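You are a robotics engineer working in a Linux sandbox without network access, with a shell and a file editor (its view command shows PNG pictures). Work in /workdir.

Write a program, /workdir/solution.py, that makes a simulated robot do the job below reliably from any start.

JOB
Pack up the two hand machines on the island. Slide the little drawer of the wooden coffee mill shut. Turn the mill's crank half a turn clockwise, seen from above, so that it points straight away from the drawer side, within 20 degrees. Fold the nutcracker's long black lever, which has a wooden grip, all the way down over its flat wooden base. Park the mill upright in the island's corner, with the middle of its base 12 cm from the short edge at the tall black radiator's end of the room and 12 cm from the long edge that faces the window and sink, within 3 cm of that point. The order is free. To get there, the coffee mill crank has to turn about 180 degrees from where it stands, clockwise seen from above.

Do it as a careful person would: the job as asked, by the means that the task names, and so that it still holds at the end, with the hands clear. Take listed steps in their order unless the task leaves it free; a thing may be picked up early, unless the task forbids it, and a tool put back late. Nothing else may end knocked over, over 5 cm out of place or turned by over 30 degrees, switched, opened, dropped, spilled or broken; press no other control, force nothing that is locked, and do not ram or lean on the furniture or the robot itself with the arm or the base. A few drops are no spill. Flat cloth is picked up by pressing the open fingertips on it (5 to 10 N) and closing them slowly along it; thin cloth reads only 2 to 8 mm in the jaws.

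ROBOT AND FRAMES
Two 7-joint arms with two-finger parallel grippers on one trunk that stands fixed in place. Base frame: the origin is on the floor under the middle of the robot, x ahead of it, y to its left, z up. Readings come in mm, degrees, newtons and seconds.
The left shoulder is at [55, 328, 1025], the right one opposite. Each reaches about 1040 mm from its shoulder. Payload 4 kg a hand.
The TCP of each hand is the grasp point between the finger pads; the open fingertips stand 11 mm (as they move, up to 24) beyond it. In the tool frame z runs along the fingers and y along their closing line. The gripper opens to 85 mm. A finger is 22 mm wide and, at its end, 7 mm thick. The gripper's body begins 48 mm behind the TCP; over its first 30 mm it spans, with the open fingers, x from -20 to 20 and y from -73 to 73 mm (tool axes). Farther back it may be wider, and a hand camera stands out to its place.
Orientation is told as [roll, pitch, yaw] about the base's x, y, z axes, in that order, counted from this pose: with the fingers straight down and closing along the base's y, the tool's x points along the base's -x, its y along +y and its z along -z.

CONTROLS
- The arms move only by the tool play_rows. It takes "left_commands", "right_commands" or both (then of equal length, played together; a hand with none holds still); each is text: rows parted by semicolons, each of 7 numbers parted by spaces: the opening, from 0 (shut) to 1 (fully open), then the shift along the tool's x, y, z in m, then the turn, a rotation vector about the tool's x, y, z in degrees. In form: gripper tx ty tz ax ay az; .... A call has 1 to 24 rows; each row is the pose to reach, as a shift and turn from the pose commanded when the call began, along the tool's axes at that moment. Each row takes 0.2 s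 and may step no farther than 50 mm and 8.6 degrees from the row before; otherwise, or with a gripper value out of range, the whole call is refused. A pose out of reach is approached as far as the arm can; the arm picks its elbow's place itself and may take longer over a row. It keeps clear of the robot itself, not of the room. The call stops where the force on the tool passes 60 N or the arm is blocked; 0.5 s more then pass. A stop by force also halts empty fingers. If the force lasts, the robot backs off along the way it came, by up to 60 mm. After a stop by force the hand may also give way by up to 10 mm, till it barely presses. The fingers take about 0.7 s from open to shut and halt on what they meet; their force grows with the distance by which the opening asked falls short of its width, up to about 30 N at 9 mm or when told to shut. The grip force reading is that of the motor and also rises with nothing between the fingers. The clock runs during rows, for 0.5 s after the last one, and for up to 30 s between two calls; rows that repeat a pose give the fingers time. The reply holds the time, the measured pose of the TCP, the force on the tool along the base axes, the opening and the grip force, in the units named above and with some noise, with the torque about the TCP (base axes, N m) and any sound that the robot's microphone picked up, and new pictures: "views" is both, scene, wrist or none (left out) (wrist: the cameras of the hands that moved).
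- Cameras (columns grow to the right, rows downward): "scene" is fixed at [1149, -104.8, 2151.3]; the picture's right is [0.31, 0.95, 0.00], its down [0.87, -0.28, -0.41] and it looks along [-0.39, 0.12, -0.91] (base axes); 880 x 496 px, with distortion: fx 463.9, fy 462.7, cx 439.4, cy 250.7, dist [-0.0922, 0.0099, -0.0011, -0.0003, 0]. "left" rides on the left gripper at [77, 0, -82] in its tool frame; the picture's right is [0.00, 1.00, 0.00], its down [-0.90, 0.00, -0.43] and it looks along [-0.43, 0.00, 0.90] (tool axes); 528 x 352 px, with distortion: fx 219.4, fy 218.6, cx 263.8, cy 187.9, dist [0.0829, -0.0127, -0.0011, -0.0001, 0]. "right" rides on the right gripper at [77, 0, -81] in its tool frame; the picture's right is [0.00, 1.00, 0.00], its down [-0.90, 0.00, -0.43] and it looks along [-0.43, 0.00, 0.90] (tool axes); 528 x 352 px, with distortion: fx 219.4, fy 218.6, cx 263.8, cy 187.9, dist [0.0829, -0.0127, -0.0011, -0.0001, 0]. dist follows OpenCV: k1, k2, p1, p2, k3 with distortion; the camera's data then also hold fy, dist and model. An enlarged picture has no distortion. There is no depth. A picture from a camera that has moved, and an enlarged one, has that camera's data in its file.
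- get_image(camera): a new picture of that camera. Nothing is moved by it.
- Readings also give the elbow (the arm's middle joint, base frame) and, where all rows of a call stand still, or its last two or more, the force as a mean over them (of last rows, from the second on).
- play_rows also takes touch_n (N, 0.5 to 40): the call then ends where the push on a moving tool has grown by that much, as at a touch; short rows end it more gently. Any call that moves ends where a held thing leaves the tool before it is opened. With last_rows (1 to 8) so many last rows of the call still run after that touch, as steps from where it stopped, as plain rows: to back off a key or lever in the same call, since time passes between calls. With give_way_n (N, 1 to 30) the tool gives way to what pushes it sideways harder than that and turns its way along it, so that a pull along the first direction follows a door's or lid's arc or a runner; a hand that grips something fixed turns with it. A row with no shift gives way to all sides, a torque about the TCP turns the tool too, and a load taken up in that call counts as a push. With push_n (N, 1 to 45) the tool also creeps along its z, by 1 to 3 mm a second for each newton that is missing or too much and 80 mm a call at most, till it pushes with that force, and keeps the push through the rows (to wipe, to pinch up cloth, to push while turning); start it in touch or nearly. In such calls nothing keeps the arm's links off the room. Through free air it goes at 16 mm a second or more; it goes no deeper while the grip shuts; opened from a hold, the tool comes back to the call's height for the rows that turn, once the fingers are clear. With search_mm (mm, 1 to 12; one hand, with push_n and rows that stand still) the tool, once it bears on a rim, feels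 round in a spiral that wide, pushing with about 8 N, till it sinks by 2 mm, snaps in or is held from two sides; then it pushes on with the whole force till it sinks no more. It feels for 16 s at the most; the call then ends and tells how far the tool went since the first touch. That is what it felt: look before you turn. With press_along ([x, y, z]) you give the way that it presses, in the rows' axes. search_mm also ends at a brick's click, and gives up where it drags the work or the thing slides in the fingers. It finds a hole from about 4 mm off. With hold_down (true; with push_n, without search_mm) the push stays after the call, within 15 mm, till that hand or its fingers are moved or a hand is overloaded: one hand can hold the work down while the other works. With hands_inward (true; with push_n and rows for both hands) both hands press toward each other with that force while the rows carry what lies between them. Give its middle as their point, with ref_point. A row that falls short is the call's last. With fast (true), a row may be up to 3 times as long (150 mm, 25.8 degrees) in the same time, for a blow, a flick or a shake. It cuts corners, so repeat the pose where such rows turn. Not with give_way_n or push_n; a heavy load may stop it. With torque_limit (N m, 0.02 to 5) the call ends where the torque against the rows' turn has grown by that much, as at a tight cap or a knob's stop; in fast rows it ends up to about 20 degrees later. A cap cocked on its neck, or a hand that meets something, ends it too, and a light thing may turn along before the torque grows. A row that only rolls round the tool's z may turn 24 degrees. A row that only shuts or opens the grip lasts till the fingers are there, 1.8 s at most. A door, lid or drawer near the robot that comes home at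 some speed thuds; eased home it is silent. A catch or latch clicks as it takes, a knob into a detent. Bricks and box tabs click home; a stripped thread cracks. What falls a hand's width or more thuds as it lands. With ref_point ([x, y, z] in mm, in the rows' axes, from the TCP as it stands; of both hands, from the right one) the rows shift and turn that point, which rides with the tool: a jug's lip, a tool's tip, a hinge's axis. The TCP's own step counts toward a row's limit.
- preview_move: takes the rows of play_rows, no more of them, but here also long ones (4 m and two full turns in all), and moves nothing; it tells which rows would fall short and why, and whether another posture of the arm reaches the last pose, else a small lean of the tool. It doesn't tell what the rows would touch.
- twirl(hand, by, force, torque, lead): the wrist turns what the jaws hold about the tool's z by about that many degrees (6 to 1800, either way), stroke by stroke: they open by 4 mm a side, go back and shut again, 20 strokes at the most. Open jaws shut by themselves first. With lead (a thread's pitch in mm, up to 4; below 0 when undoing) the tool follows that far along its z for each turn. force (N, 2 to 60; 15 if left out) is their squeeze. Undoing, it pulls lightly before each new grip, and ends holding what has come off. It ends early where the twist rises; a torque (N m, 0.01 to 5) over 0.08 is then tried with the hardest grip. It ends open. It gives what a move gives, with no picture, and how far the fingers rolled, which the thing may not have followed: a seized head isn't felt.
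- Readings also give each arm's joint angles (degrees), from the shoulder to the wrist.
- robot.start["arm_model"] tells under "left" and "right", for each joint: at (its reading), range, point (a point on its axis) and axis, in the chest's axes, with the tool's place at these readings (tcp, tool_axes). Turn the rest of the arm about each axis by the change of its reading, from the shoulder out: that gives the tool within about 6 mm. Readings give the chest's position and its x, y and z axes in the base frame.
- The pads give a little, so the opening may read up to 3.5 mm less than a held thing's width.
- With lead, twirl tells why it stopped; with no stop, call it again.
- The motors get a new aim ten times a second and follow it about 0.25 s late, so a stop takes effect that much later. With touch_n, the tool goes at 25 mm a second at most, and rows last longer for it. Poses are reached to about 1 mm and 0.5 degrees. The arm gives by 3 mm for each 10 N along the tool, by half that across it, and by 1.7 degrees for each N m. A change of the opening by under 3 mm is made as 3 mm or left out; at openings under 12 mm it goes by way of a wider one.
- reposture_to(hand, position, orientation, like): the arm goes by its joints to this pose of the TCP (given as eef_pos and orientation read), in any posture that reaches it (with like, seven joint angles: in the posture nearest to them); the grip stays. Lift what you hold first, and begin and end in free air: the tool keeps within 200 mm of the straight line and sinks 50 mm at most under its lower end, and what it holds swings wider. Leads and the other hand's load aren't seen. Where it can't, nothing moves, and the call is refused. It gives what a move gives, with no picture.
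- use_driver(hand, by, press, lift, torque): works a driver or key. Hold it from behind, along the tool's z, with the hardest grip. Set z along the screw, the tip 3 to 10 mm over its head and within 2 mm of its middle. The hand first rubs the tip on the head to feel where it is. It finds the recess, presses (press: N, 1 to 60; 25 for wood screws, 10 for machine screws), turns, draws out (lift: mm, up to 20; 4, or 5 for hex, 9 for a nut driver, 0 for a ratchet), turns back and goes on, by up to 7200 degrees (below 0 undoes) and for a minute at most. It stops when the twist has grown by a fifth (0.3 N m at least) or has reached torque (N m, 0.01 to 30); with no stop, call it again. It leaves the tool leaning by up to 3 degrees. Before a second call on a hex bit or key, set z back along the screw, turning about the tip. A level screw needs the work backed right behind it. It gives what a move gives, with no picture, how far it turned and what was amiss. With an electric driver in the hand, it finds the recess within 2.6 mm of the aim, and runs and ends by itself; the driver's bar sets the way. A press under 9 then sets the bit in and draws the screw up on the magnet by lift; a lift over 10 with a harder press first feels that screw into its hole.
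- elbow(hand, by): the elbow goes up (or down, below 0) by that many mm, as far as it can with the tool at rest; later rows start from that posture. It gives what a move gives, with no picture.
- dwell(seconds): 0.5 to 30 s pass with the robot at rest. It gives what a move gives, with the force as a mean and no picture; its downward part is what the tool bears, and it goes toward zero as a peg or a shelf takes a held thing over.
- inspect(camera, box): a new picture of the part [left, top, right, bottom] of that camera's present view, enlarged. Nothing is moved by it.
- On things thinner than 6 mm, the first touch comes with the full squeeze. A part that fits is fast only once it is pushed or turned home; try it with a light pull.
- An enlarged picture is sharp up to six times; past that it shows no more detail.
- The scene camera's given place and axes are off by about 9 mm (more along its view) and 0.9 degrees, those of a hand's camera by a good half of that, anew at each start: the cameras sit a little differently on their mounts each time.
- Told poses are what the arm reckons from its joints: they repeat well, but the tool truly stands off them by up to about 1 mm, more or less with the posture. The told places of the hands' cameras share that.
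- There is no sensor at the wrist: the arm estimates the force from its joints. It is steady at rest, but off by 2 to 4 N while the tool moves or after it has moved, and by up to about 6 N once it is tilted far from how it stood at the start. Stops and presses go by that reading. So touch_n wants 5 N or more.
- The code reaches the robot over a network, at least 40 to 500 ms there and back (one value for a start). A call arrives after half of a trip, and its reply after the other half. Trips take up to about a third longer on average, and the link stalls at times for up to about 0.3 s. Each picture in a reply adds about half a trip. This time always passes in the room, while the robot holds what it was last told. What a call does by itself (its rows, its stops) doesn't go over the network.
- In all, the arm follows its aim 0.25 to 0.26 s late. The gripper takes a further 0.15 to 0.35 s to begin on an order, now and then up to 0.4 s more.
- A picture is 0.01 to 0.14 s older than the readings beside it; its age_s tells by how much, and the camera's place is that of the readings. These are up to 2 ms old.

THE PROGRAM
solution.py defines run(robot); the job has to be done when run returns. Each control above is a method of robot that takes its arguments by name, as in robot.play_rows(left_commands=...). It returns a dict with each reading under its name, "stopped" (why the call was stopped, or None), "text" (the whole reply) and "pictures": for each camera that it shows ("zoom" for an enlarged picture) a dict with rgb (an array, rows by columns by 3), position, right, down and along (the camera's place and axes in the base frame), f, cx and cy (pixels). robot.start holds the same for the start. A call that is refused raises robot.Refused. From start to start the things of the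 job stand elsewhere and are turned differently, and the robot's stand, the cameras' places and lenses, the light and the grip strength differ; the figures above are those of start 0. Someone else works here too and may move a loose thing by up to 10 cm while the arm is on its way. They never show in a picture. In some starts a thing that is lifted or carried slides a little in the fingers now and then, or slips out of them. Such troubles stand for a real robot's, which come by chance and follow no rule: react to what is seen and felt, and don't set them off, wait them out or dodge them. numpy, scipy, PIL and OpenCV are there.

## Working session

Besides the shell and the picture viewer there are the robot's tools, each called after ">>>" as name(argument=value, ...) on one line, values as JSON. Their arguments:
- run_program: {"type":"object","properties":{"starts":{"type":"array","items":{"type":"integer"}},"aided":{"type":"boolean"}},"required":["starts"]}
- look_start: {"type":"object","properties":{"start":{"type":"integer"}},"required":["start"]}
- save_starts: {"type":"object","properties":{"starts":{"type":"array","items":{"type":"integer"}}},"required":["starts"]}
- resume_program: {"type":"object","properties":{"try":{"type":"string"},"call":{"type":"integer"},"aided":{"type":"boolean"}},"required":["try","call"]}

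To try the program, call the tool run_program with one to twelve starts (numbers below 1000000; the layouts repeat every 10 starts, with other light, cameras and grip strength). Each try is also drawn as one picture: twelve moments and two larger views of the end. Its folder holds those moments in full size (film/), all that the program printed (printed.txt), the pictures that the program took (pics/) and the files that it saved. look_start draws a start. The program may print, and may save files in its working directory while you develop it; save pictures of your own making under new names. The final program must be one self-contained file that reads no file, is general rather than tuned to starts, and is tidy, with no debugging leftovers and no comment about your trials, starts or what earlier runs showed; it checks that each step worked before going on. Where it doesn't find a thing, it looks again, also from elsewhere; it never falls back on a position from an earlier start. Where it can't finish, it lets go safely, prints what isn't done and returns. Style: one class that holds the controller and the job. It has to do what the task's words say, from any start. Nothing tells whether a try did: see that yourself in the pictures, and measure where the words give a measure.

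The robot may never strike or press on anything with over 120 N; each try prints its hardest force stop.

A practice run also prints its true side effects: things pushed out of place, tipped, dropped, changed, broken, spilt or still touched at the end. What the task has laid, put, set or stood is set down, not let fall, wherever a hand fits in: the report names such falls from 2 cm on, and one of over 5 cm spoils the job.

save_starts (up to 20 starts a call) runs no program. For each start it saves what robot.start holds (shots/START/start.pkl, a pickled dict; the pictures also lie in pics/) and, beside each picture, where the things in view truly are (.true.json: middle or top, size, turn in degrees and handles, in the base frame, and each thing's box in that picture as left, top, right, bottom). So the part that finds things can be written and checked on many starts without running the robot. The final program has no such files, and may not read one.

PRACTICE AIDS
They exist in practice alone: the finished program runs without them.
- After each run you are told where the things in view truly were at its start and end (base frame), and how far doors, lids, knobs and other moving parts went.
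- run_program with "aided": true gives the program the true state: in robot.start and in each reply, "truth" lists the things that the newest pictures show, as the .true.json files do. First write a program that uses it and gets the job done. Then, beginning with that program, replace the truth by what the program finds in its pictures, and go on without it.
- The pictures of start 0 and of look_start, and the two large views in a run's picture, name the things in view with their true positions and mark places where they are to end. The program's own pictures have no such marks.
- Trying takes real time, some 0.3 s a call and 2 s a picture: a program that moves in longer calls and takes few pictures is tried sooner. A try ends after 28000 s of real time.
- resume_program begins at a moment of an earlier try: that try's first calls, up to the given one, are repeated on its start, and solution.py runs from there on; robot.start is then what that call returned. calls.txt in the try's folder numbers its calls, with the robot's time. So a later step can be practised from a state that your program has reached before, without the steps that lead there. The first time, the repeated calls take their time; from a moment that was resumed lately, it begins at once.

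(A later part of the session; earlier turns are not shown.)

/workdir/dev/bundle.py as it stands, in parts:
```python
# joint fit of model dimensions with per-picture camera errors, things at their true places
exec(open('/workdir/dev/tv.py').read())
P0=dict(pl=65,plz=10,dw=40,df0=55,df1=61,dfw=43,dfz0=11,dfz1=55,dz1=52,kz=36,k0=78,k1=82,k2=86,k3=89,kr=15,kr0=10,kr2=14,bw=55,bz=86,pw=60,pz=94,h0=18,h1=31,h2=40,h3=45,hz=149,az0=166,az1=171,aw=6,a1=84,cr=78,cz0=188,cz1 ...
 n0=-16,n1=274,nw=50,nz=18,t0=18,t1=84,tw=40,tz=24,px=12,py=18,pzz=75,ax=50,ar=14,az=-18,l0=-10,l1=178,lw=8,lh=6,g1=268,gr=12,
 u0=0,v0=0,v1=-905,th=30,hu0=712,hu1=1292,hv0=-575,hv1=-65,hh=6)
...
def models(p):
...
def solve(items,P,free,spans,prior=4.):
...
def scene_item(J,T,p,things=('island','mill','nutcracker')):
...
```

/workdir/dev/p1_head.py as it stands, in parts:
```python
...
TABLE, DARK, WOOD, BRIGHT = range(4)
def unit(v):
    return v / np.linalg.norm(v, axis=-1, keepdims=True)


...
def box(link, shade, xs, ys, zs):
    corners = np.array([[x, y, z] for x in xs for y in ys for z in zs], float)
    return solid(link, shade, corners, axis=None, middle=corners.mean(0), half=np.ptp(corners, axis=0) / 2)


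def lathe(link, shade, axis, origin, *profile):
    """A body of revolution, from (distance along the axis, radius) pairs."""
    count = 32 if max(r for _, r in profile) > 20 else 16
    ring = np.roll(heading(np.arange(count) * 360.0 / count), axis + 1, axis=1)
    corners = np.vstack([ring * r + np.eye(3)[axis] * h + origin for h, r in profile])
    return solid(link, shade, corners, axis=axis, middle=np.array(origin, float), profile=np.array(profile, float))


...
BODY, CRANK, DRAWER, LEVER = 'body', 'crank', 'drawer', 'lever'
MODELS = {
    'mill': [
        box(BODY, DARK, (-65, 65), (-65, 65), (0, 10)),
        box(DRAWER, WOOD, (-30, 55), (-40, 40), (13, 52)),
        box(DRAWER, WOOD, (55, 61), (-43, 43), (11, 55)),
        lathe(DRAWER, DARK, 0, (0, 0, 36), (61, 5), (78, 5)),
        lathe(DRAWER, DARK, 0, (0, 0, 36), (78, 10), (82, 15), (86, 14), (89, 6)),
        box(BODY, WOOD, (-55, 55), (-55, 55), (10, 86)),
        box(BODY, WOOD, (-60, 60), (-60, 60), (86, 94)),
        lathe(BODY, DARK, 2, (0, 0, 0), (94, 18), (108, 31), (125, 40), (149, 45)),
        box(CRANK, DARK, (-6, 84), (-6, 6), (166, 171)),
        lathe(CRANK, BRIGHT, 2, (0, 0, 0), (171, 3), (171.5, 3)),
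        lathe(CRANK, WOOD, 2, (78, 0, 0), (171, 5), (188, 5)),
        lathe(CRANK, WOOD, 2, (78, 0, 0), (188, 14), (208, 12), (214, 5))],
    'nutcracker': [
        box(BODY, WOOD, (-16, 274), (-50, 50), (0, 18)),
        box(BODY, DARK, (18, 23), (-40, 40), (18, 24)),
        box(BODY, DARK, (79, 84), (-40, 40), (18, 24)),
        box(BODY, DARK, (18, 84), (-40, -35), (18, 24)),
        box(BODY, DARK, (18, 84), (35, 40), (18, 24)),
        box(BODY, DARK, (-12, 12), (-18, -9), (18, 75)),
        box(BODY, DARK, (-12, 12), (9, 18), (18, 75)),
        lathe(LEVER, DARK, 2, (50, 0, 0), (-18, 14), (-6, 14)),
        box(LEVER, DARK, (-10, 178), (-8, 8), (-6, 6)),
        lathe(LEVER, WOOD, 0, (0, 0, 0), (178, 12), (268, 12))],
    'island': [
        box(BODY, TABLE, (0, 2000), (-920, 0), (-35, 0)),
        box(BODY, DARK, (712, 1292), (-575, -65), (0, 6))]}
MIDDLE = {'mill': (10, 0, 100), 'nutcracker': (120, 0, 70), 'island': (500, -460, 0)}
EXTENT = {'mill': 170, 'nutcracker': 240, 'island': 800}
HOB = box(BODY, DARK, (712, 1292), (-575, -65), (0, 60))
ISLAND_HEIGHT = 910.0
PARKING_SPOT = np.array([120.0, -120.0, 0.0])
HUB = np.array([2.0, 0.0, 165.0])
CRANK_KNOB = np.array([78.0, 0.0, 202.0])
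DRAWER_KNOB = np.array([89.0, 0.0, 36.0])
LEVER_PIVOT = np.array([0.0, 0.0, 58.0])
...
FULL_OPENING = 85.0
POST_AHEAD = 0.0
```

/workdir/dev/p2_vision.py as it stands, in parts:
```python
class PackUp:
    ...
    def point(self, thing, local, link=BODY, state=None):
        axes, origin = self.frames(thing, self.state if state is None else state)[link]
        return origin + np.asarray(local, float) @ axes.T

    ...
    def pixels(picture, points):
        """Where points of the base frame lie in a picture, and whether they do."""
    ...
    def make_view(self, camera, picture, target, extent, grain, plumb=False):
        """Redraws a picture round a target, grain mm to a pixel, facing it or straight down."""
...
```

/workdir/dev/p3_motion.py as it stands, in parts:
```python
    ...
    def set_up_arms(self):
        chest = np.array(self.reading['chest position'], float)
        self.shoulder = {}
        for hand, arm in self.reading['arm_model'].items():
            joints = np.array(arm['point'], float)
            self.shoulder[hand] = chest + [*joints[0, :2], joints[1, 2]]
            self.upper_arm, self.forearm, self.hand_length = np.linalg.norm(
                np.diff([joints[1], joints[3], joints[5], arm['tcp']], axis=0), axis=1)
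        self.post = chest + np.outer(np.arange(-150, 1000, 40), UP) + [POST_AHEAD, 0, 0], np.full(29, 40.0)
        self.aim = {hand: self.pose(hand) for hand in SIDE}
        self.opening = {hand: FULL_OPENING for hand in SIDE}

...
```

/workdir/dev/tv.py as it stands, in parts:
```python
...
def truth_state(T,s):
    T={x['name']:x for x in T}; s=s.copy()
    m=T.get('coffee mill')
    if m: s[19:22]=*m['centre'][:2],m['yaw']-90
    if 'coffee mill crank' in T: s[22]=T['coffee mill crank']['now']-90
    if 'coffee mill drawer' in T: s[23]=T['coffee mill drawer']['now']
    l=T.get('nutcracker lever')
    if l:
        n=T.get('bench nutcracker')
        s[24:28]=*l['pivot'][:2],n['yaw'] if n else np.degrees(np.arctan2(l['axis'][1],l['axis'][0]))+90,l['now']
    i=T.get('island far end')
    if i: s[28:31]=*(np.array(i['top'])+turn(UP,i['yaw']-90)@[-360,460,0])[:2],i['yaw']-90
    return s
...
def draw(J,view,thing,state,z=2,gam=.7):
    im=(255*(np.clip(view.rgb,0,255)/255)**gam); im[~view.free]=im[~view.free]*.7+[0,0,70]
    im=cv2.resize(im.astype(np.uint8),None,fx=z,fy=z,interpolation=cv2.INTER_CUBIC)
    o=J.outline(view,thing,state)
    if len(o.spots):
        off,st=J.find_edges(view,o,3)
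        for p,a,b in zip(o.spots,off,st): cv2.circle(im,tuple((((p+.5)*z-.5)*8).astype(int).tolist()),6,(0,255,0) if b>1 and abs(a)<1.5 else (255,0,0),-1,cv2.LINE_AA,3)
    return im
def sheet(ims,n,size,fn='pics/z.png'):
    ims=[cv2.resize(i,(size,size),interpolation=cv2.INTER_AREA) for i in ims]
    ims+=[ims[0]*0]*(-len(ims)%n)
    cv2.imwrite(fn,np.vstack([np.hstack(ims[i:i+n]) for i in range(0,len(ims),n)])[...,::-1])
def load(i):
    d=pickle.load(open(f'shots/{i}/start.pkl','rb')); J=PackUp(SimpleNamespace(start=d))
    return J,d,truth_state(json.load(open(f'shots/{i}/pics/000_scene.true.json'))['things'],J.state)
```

View /workdir/pics/z.png

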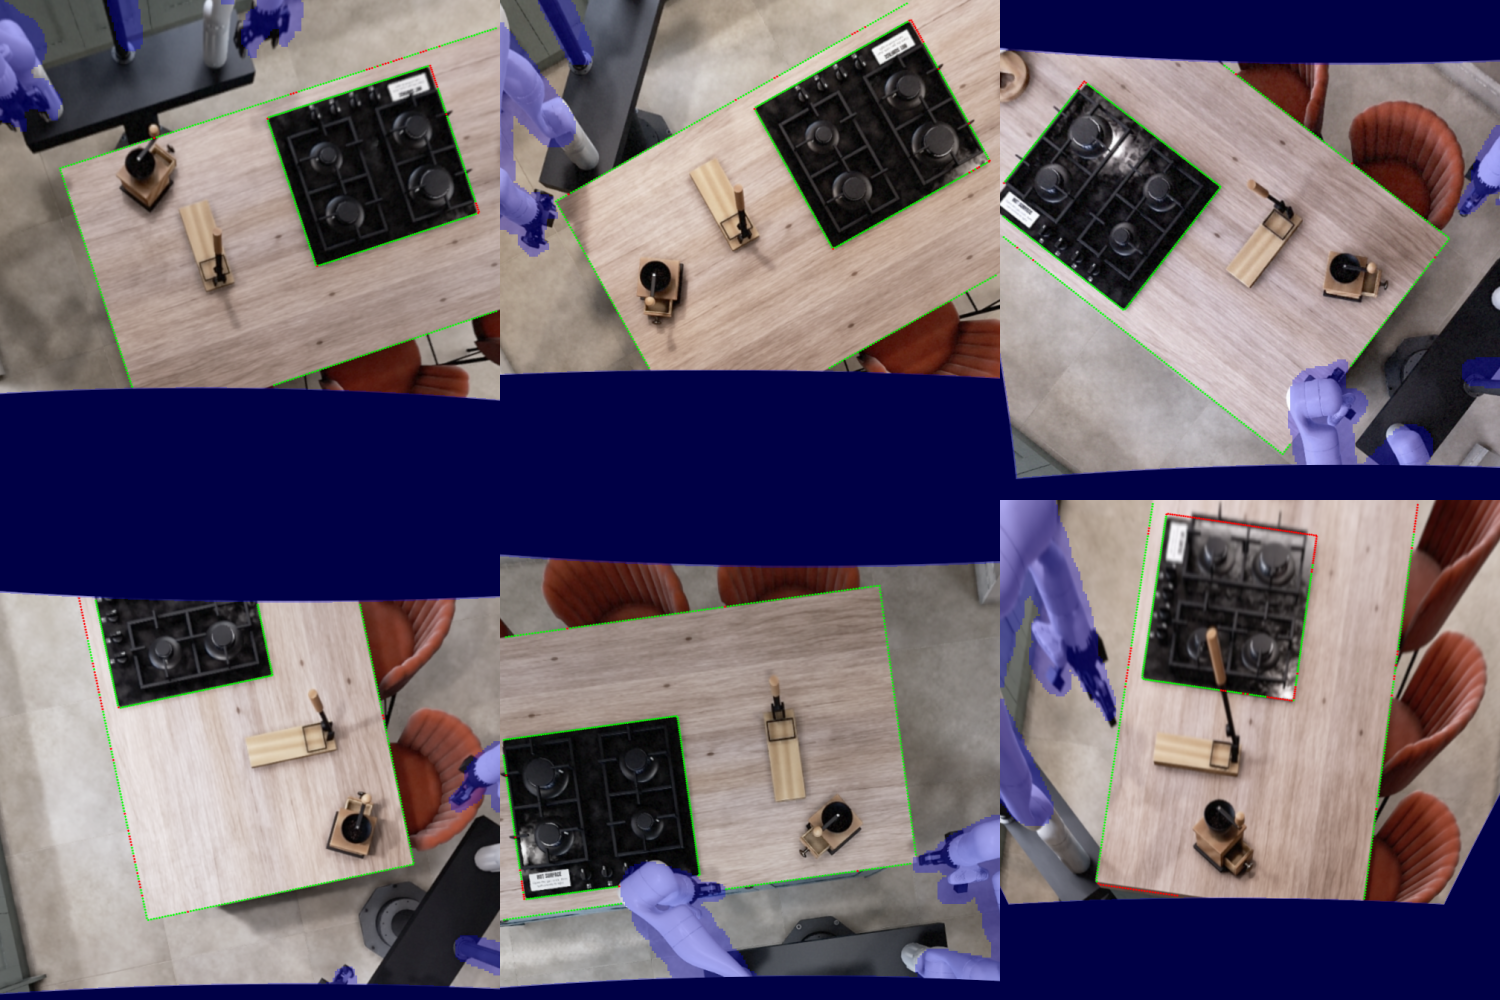

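```bash
cd /workdir; cat > dev/b2.py <<'E'
exec(open('/workdir/dev/bundle.py').read())
items=[]
MODELS.update(models(P0))
def wrist_item(J,T,cam,p,things=('mill','nutcracker')):
    J.state=T.copy(); J.known={'island'}; views=[]
    for th in things:
        m=J.point(th,MIDDLE[th]); D=np.linalg.norm(m-p['position'])
        if D<600 and J.pixels(p,m)[2]: views.append((th,J.make_view(cam,p,m,EXTENT[th]+20,max(.7,.8*D/p['f']))))
    return SimpleNamespace(J=J,state=T.copy(),views=views) if views else None
for i in (0,6,13,23):
    z=pickle.load(open(f'runs/004_start{i}/zoom.pkl','rb'))
    J,d,T=load(i); it=scene_item(J,T,d['pictures']['scene'])
    for th,k in (('mill','mill'),('nutcracker','nut')):
        m=J.point(th,MIDDLE[th]); it.views.append((th,J.make_view('scene',z[k],m,EXTENT[th]+20,.8)))
    it.views=[it.views[0]]+it.views[3:]; items.append(it)
for r in ('006','007'):
    for p,t in pickle.load(open(f'runs/{r}_start0/pics.pkl','rb')):
        if p['rgb'].shape[1]!=528: continue
        J,d,T=load(0); T=truth_state(t,T)
        y=np.array(p['right']); z=-.43*np.array(p['down'])+.9*np.array(p['along']); z=unit(z); R=np.stack([np.cross(y,z),y,z],1)
        cam='right'; J.reading=dict(J.reading); J.reading['right_eef_pos']=p['position']-R@[77,0,-81]; J.reading['right_orientation']=Rotation.from_matrix(R@TOOL_AT_REST).as_euler('xyz',degrees=True); J.reading['right_finger_gap']=45; J.reading['left_eef_pos']=[0,900,1500]
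        it=wrist_item(J,T,cam,p)
        if it: items.append(it)
for i in range(0,60,3):
    J,d,T=load(i); items.append(scene_item(J,T,d['pictures']['scene']))
    for cam in ('left','right'):
        J,d,T=load(i); it=wrist_item(J,T,cam,d['pictures'][cam])
        if it: items.append(it)
print(len(items))
fr=[k for k in P0 if k not in 'u0 v0 v1 th hu0 hu1 hv0 hv1 hh'.split()]
P=solve(items,P0,fr,[9,9,7,5,4,3,3,3],3.)
json.dump(P,open('dev/params2.json','w'))
V=[(it,th,v) for it in items for th,v in it.views if th!='island']
for th in ('mill','nutcracker'):
    W=[x for x in V if x[1]==th]; W=W[:4]+[w for w in W[4:] if w[2].camera!='scene'][::2][:8]
    sheet([draw(it.J,v,th,it.state,2) for it,th,v in W],4,480,f'pics/z_{th}.png')
E
time python dev/b2.py
```

```text
51
9 {'mill': (0.669, 0.34), 'nutcracker': (0.666, 0.33), 'island': (0.88, 0.62)}
9 {'mill': (0.755, 0.49), 'nutcracker': (0.856, 0.66), 'island': (0.89, 0.67)}
7 {'mill': (0.777, 0.51), 'nutcracker': (0.885, 0.78), 'island': (0.895, 0.69)}
5 {'mill': (0.8, 0.56), 'nutcracker': (0.902, 0.77), 'island': (0.902, 0.72)}
4 {'mill': (0.813, 0.56), 'nutcracker': (0.903, 0.76), 'island': (0.904, 0.72)}
3 {'mill': (0.822, 0.55), 'nutcracker': (0.907, 0.68), 'island': (0.904, 0.73)}
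3 {'mill': (0.822, 0.53), 'nutcracker': (0.907, 0.67), 'island': (0.902, 0.73)}
3 {'mill': (0.819, 0.53), 'nutcracker': (0.902, 0.69), 'island': (0.902, 0.73)}
pl=64.1(0.1) plz=14.2(0.5) dw=40.5(0.2) df0=55.2(1.1) df1=61.4(0.3) dfw=41.2(0.3) dfz0=13.6(1.0) dfz1=56.2(1.0) dz1=54.4(1.1) kz=36.3(0.7) k0=79.7(0.8) k1=82.3(0.8) k2=87.1(0.6) k3=90.5(0.4) kr=14.9(0.8) kr0=8.9(2.2) kr2=15.3(0.7) bw=54.6(0.1) bz=87.6(1.0) pw=59.4(0.2) pz=95.8(0.5) h0=18.3(2.0) h1=30.9(0.9) h2=37.9(0.4) h3=45.6(0.1) hz=146.3(0.3) az0=167.7(0.8) az1=170.5(0.7) aw=5.8(0.1) a1=84.9(0.6) cr=78.0(0.3) cz0=192.3(0.7) cz1=210.4(0.6) cz2=214.9(0.9) cr0=13.9(0.3) cr1=12.2(0.3) n0=-17.0(0.2) n1=272.5(0.2) nw=49.8(0.1) nz=16.8(0.3) t0=15.5(0.2) t1=82.3(0.2) tw=44.1(0.1) tz=20.7(0.4) px=9.9(0.3) py=19.3(0.2) pzz=73.4(1.3) ax=47.6(0.7) ar=14.3(0.3) az=-17.4(0.4) l0=-7.6(1.2) l1=174.7(0.6) lw=8.5(0.1) lh=4.7(0.2) g1=264.1(0.4) gr=10.9(0.1)
real	1m20.731s
user	1m44.067s
sys	0m2.358s
```

View /workdir/pics/z_mill.png

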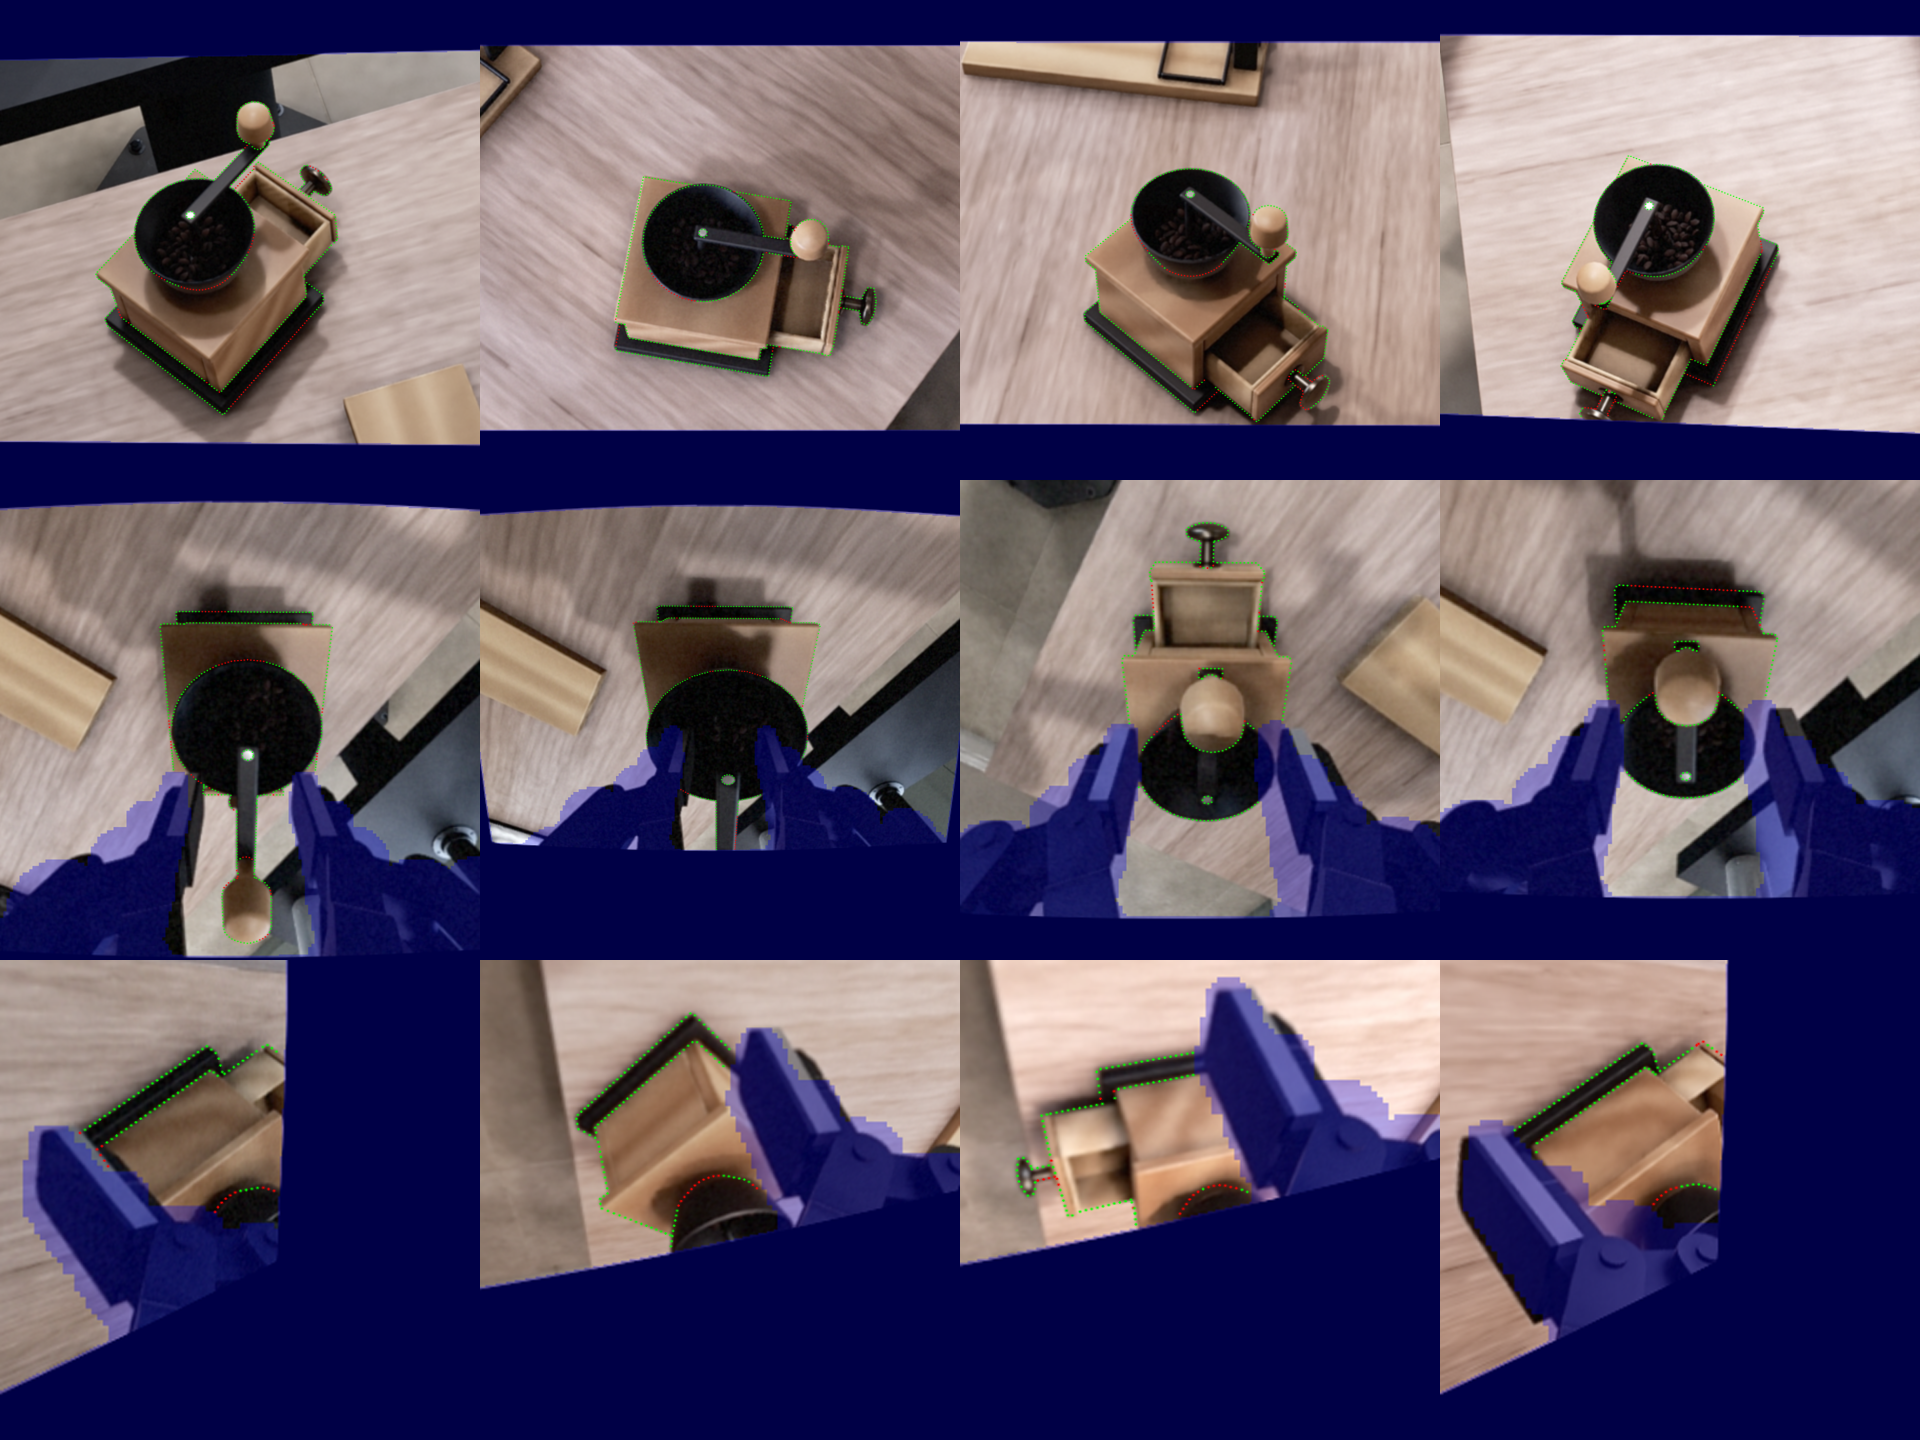

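View /workdir/pics/z_nutcracker.png

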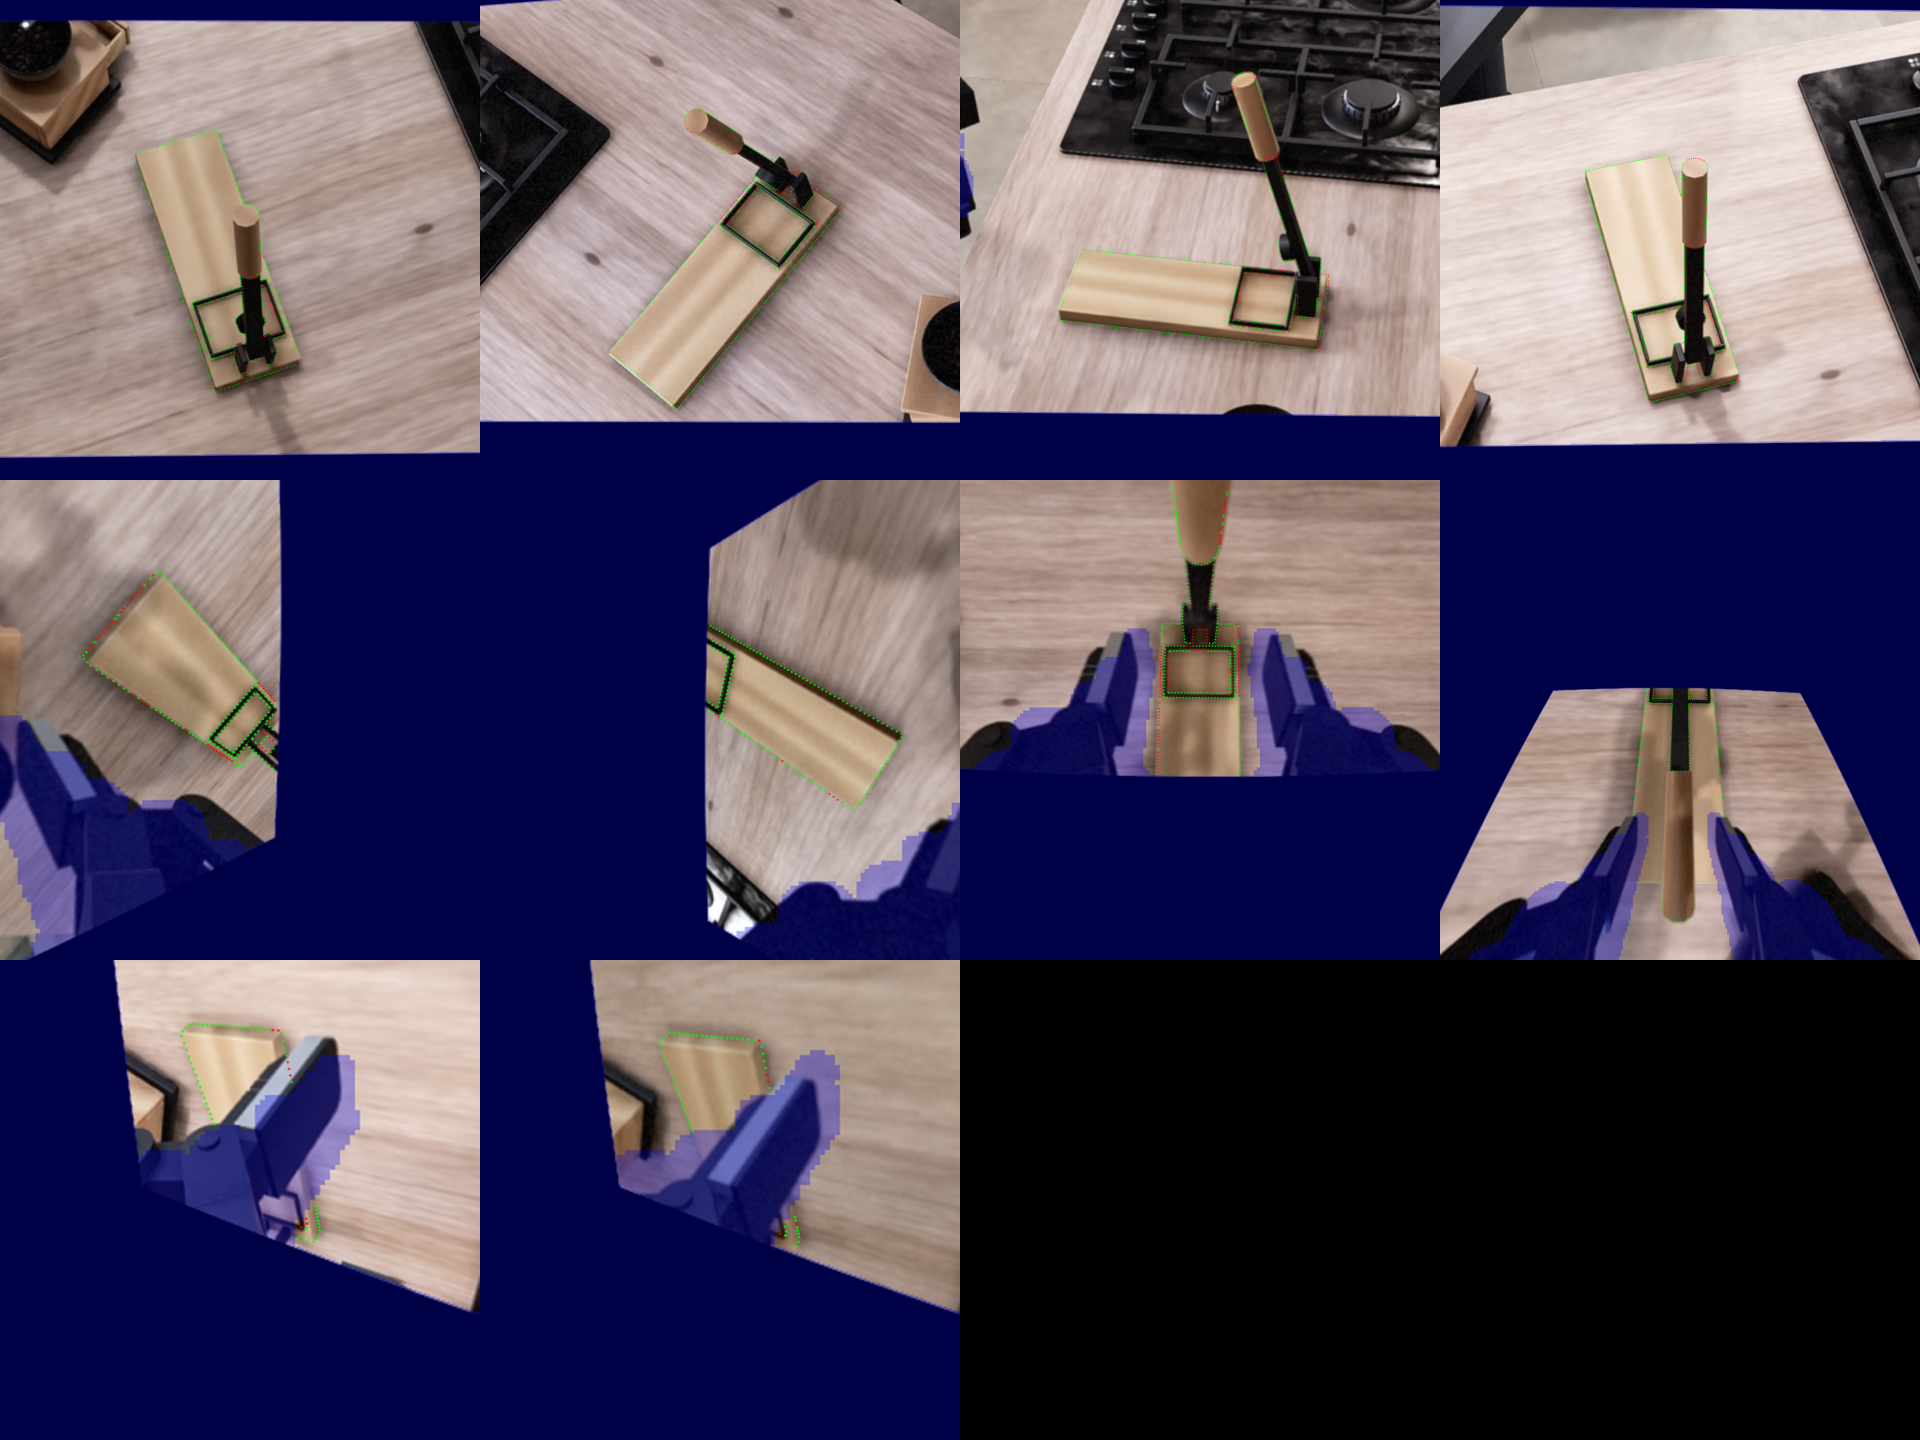

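```bash
cd /workdir; cp dev/params2.json dev/params.json; python - <<'E'
s=open('dev/p1_head.py').read()
a=s.index("MODELS = {"); b=s.index("MIDDLE = {")
s=s[:a]+'''MODELS = {
    'mill': [
        box(BODY, DARK, (-64.5, 64.5), (-64.5, 64.5), (0, 14)),
        box(DRAWER, WOOD, (-30, 55), (-40.5, 40.5), (14, 54)),
        box(DRAWER, WOOD, (55, 61.5), (-41.5, 41.5), (14, 56)),
        lathe(DRAWER, DARK, 0, (0, 0, 36.5), (61.5, 5), (80, 5)),
        lathe(DRAWER, DARK, 0, (0, 0, 36.5), (80, 9), (82.5, 15), (87, 15), (90.5, 6)),
        box(BODY, WOOD, (-54.7, 54.7), (-54.7, 54.7), (14, 87.5)),
        box(BODY, WOOD, (-59.5, 59.5), (-59.5, 59.5), (87.5, 95.5)),
        lathe(BODY, DARK, 2, (0, 0, 0), (95.5, 18), (108, 30), (125, 38), (146.5, 45.5)),
        box(CRANK, DARK, (-6, 85), (-6, 6), (167, 171)),
        lathe(CRANK, BRIGHT, 2, (0, 0, 0), (171, 3), (171.5, 3)),
        lathe(CRANK, WOOD, 2, (78, 0, 0), (171, 5), (192, 5)),
        lathe(CRANK, WOOD, 2, (78, 0, 0), (192, 14), (210.5, 12), (215, 5))],
    'nutcracker': [
        box(BODY, WOOD, (-17, 272.5), (-50, 50), (0, 17)),
        box(BODY, DARK, (15.5, 20.5), (-44, 44), (17, 21)),
        box(BODY, DARK, (77.5, 82.5), (-44, 44), (17, 21)),
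        box(BODY, DARK, (15.5, 82.5), (-44, -39), (17, 21)),
        box(BODY, DARK, (15.5, 82.5), (39, 44), (17, 21)),
        box(BODY, DARK, (-10, 10), (-19, -9), (17, 73)),
        box(BODY, DARK, (-10, 10), (9, 19), (17, 73)),
        lathe(LEVER, DARK, 2, (48, 0, 0), (-17.5, 14), (-5, 14)),
        box(LEVER, DARK, (-8, 175), (-8.5, 8.5), (-5, 5)),
        lathe(LEVER, WOOD, 0, (0, 0, 0), (175, 11), (264, 11))],
    'island': [
        box(BODY, TABLE, (0, 2000), (-918, 0), (-25, 0)),
        box(BODY, DARK, (718, 1300), (-582, -55.5), (0, 6))]}
'''+s[b:]
s=s.replace("HOB = box(BODY, DARK, (712, 1292), (-575, -65), (0, 60))","HOB = box(BODY, DARK, (718, 1300), (-582, -55), (0, 60))")
s=s.replace("PARKING_SPOT = np.array([120.0, -120.0, 0.0])","PARKING_SPOT = np.array([119.0, -119.5, 0.0])")
s=s.replace("DRAWER_KNOB = np.array([89.0, 0.0, 36.0])","DRAWER_KNOB = np.array([90.5, 0.0, 36.5])")
s=s.replace("POST_AHEAD = 0.0\n","")
open('dev/p1_head.py','w').write(s)
s=open('dev/p3_motion.py').read().replace(" + [POST_AHEAD, 0, 0]","")
open('dev/p3_motion.py','w').write(s)
s=open('dev/tv.py').read().replace("@[-360,460,0]","@[-356.8,459.1,0]")
open('dev/tv.py','w').write(s)
E
cat > dev/t3.py <<'E'
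exec(open('/workdir/dev/tv.py').read())
ims=[]
for i in (1,8,13,18,33,44):
    J,d,T=load(i); picture=p=d['pictures']['scene']; self=J
    ahead = np.array(picture['along'])
    target = picture['position'] + ahead * (910 - picture['position'][2]) / ahead[2]
    v = self.make_view('scene', picture, target, 1500, 5.0, plumb=True)
    g=lambda a:np.repeat(np.clip(a*255,0,255).astype(np.uint8)[...,None],3,2)*v.free[...,None]
    ims+=[v.rgb.astype(np.uint8)*v.free[...,None],g(cv2.GaussianBlur(v.ruddy,(0,0),1.5)*4+.5),g(cv2.GaussianBlur(v.ruddy-.6*v.warm,(0,0),1.5)*5+.5)]
sheet(ims,6,330)
E
python dev/t3.py
```

```text
(no output)
```

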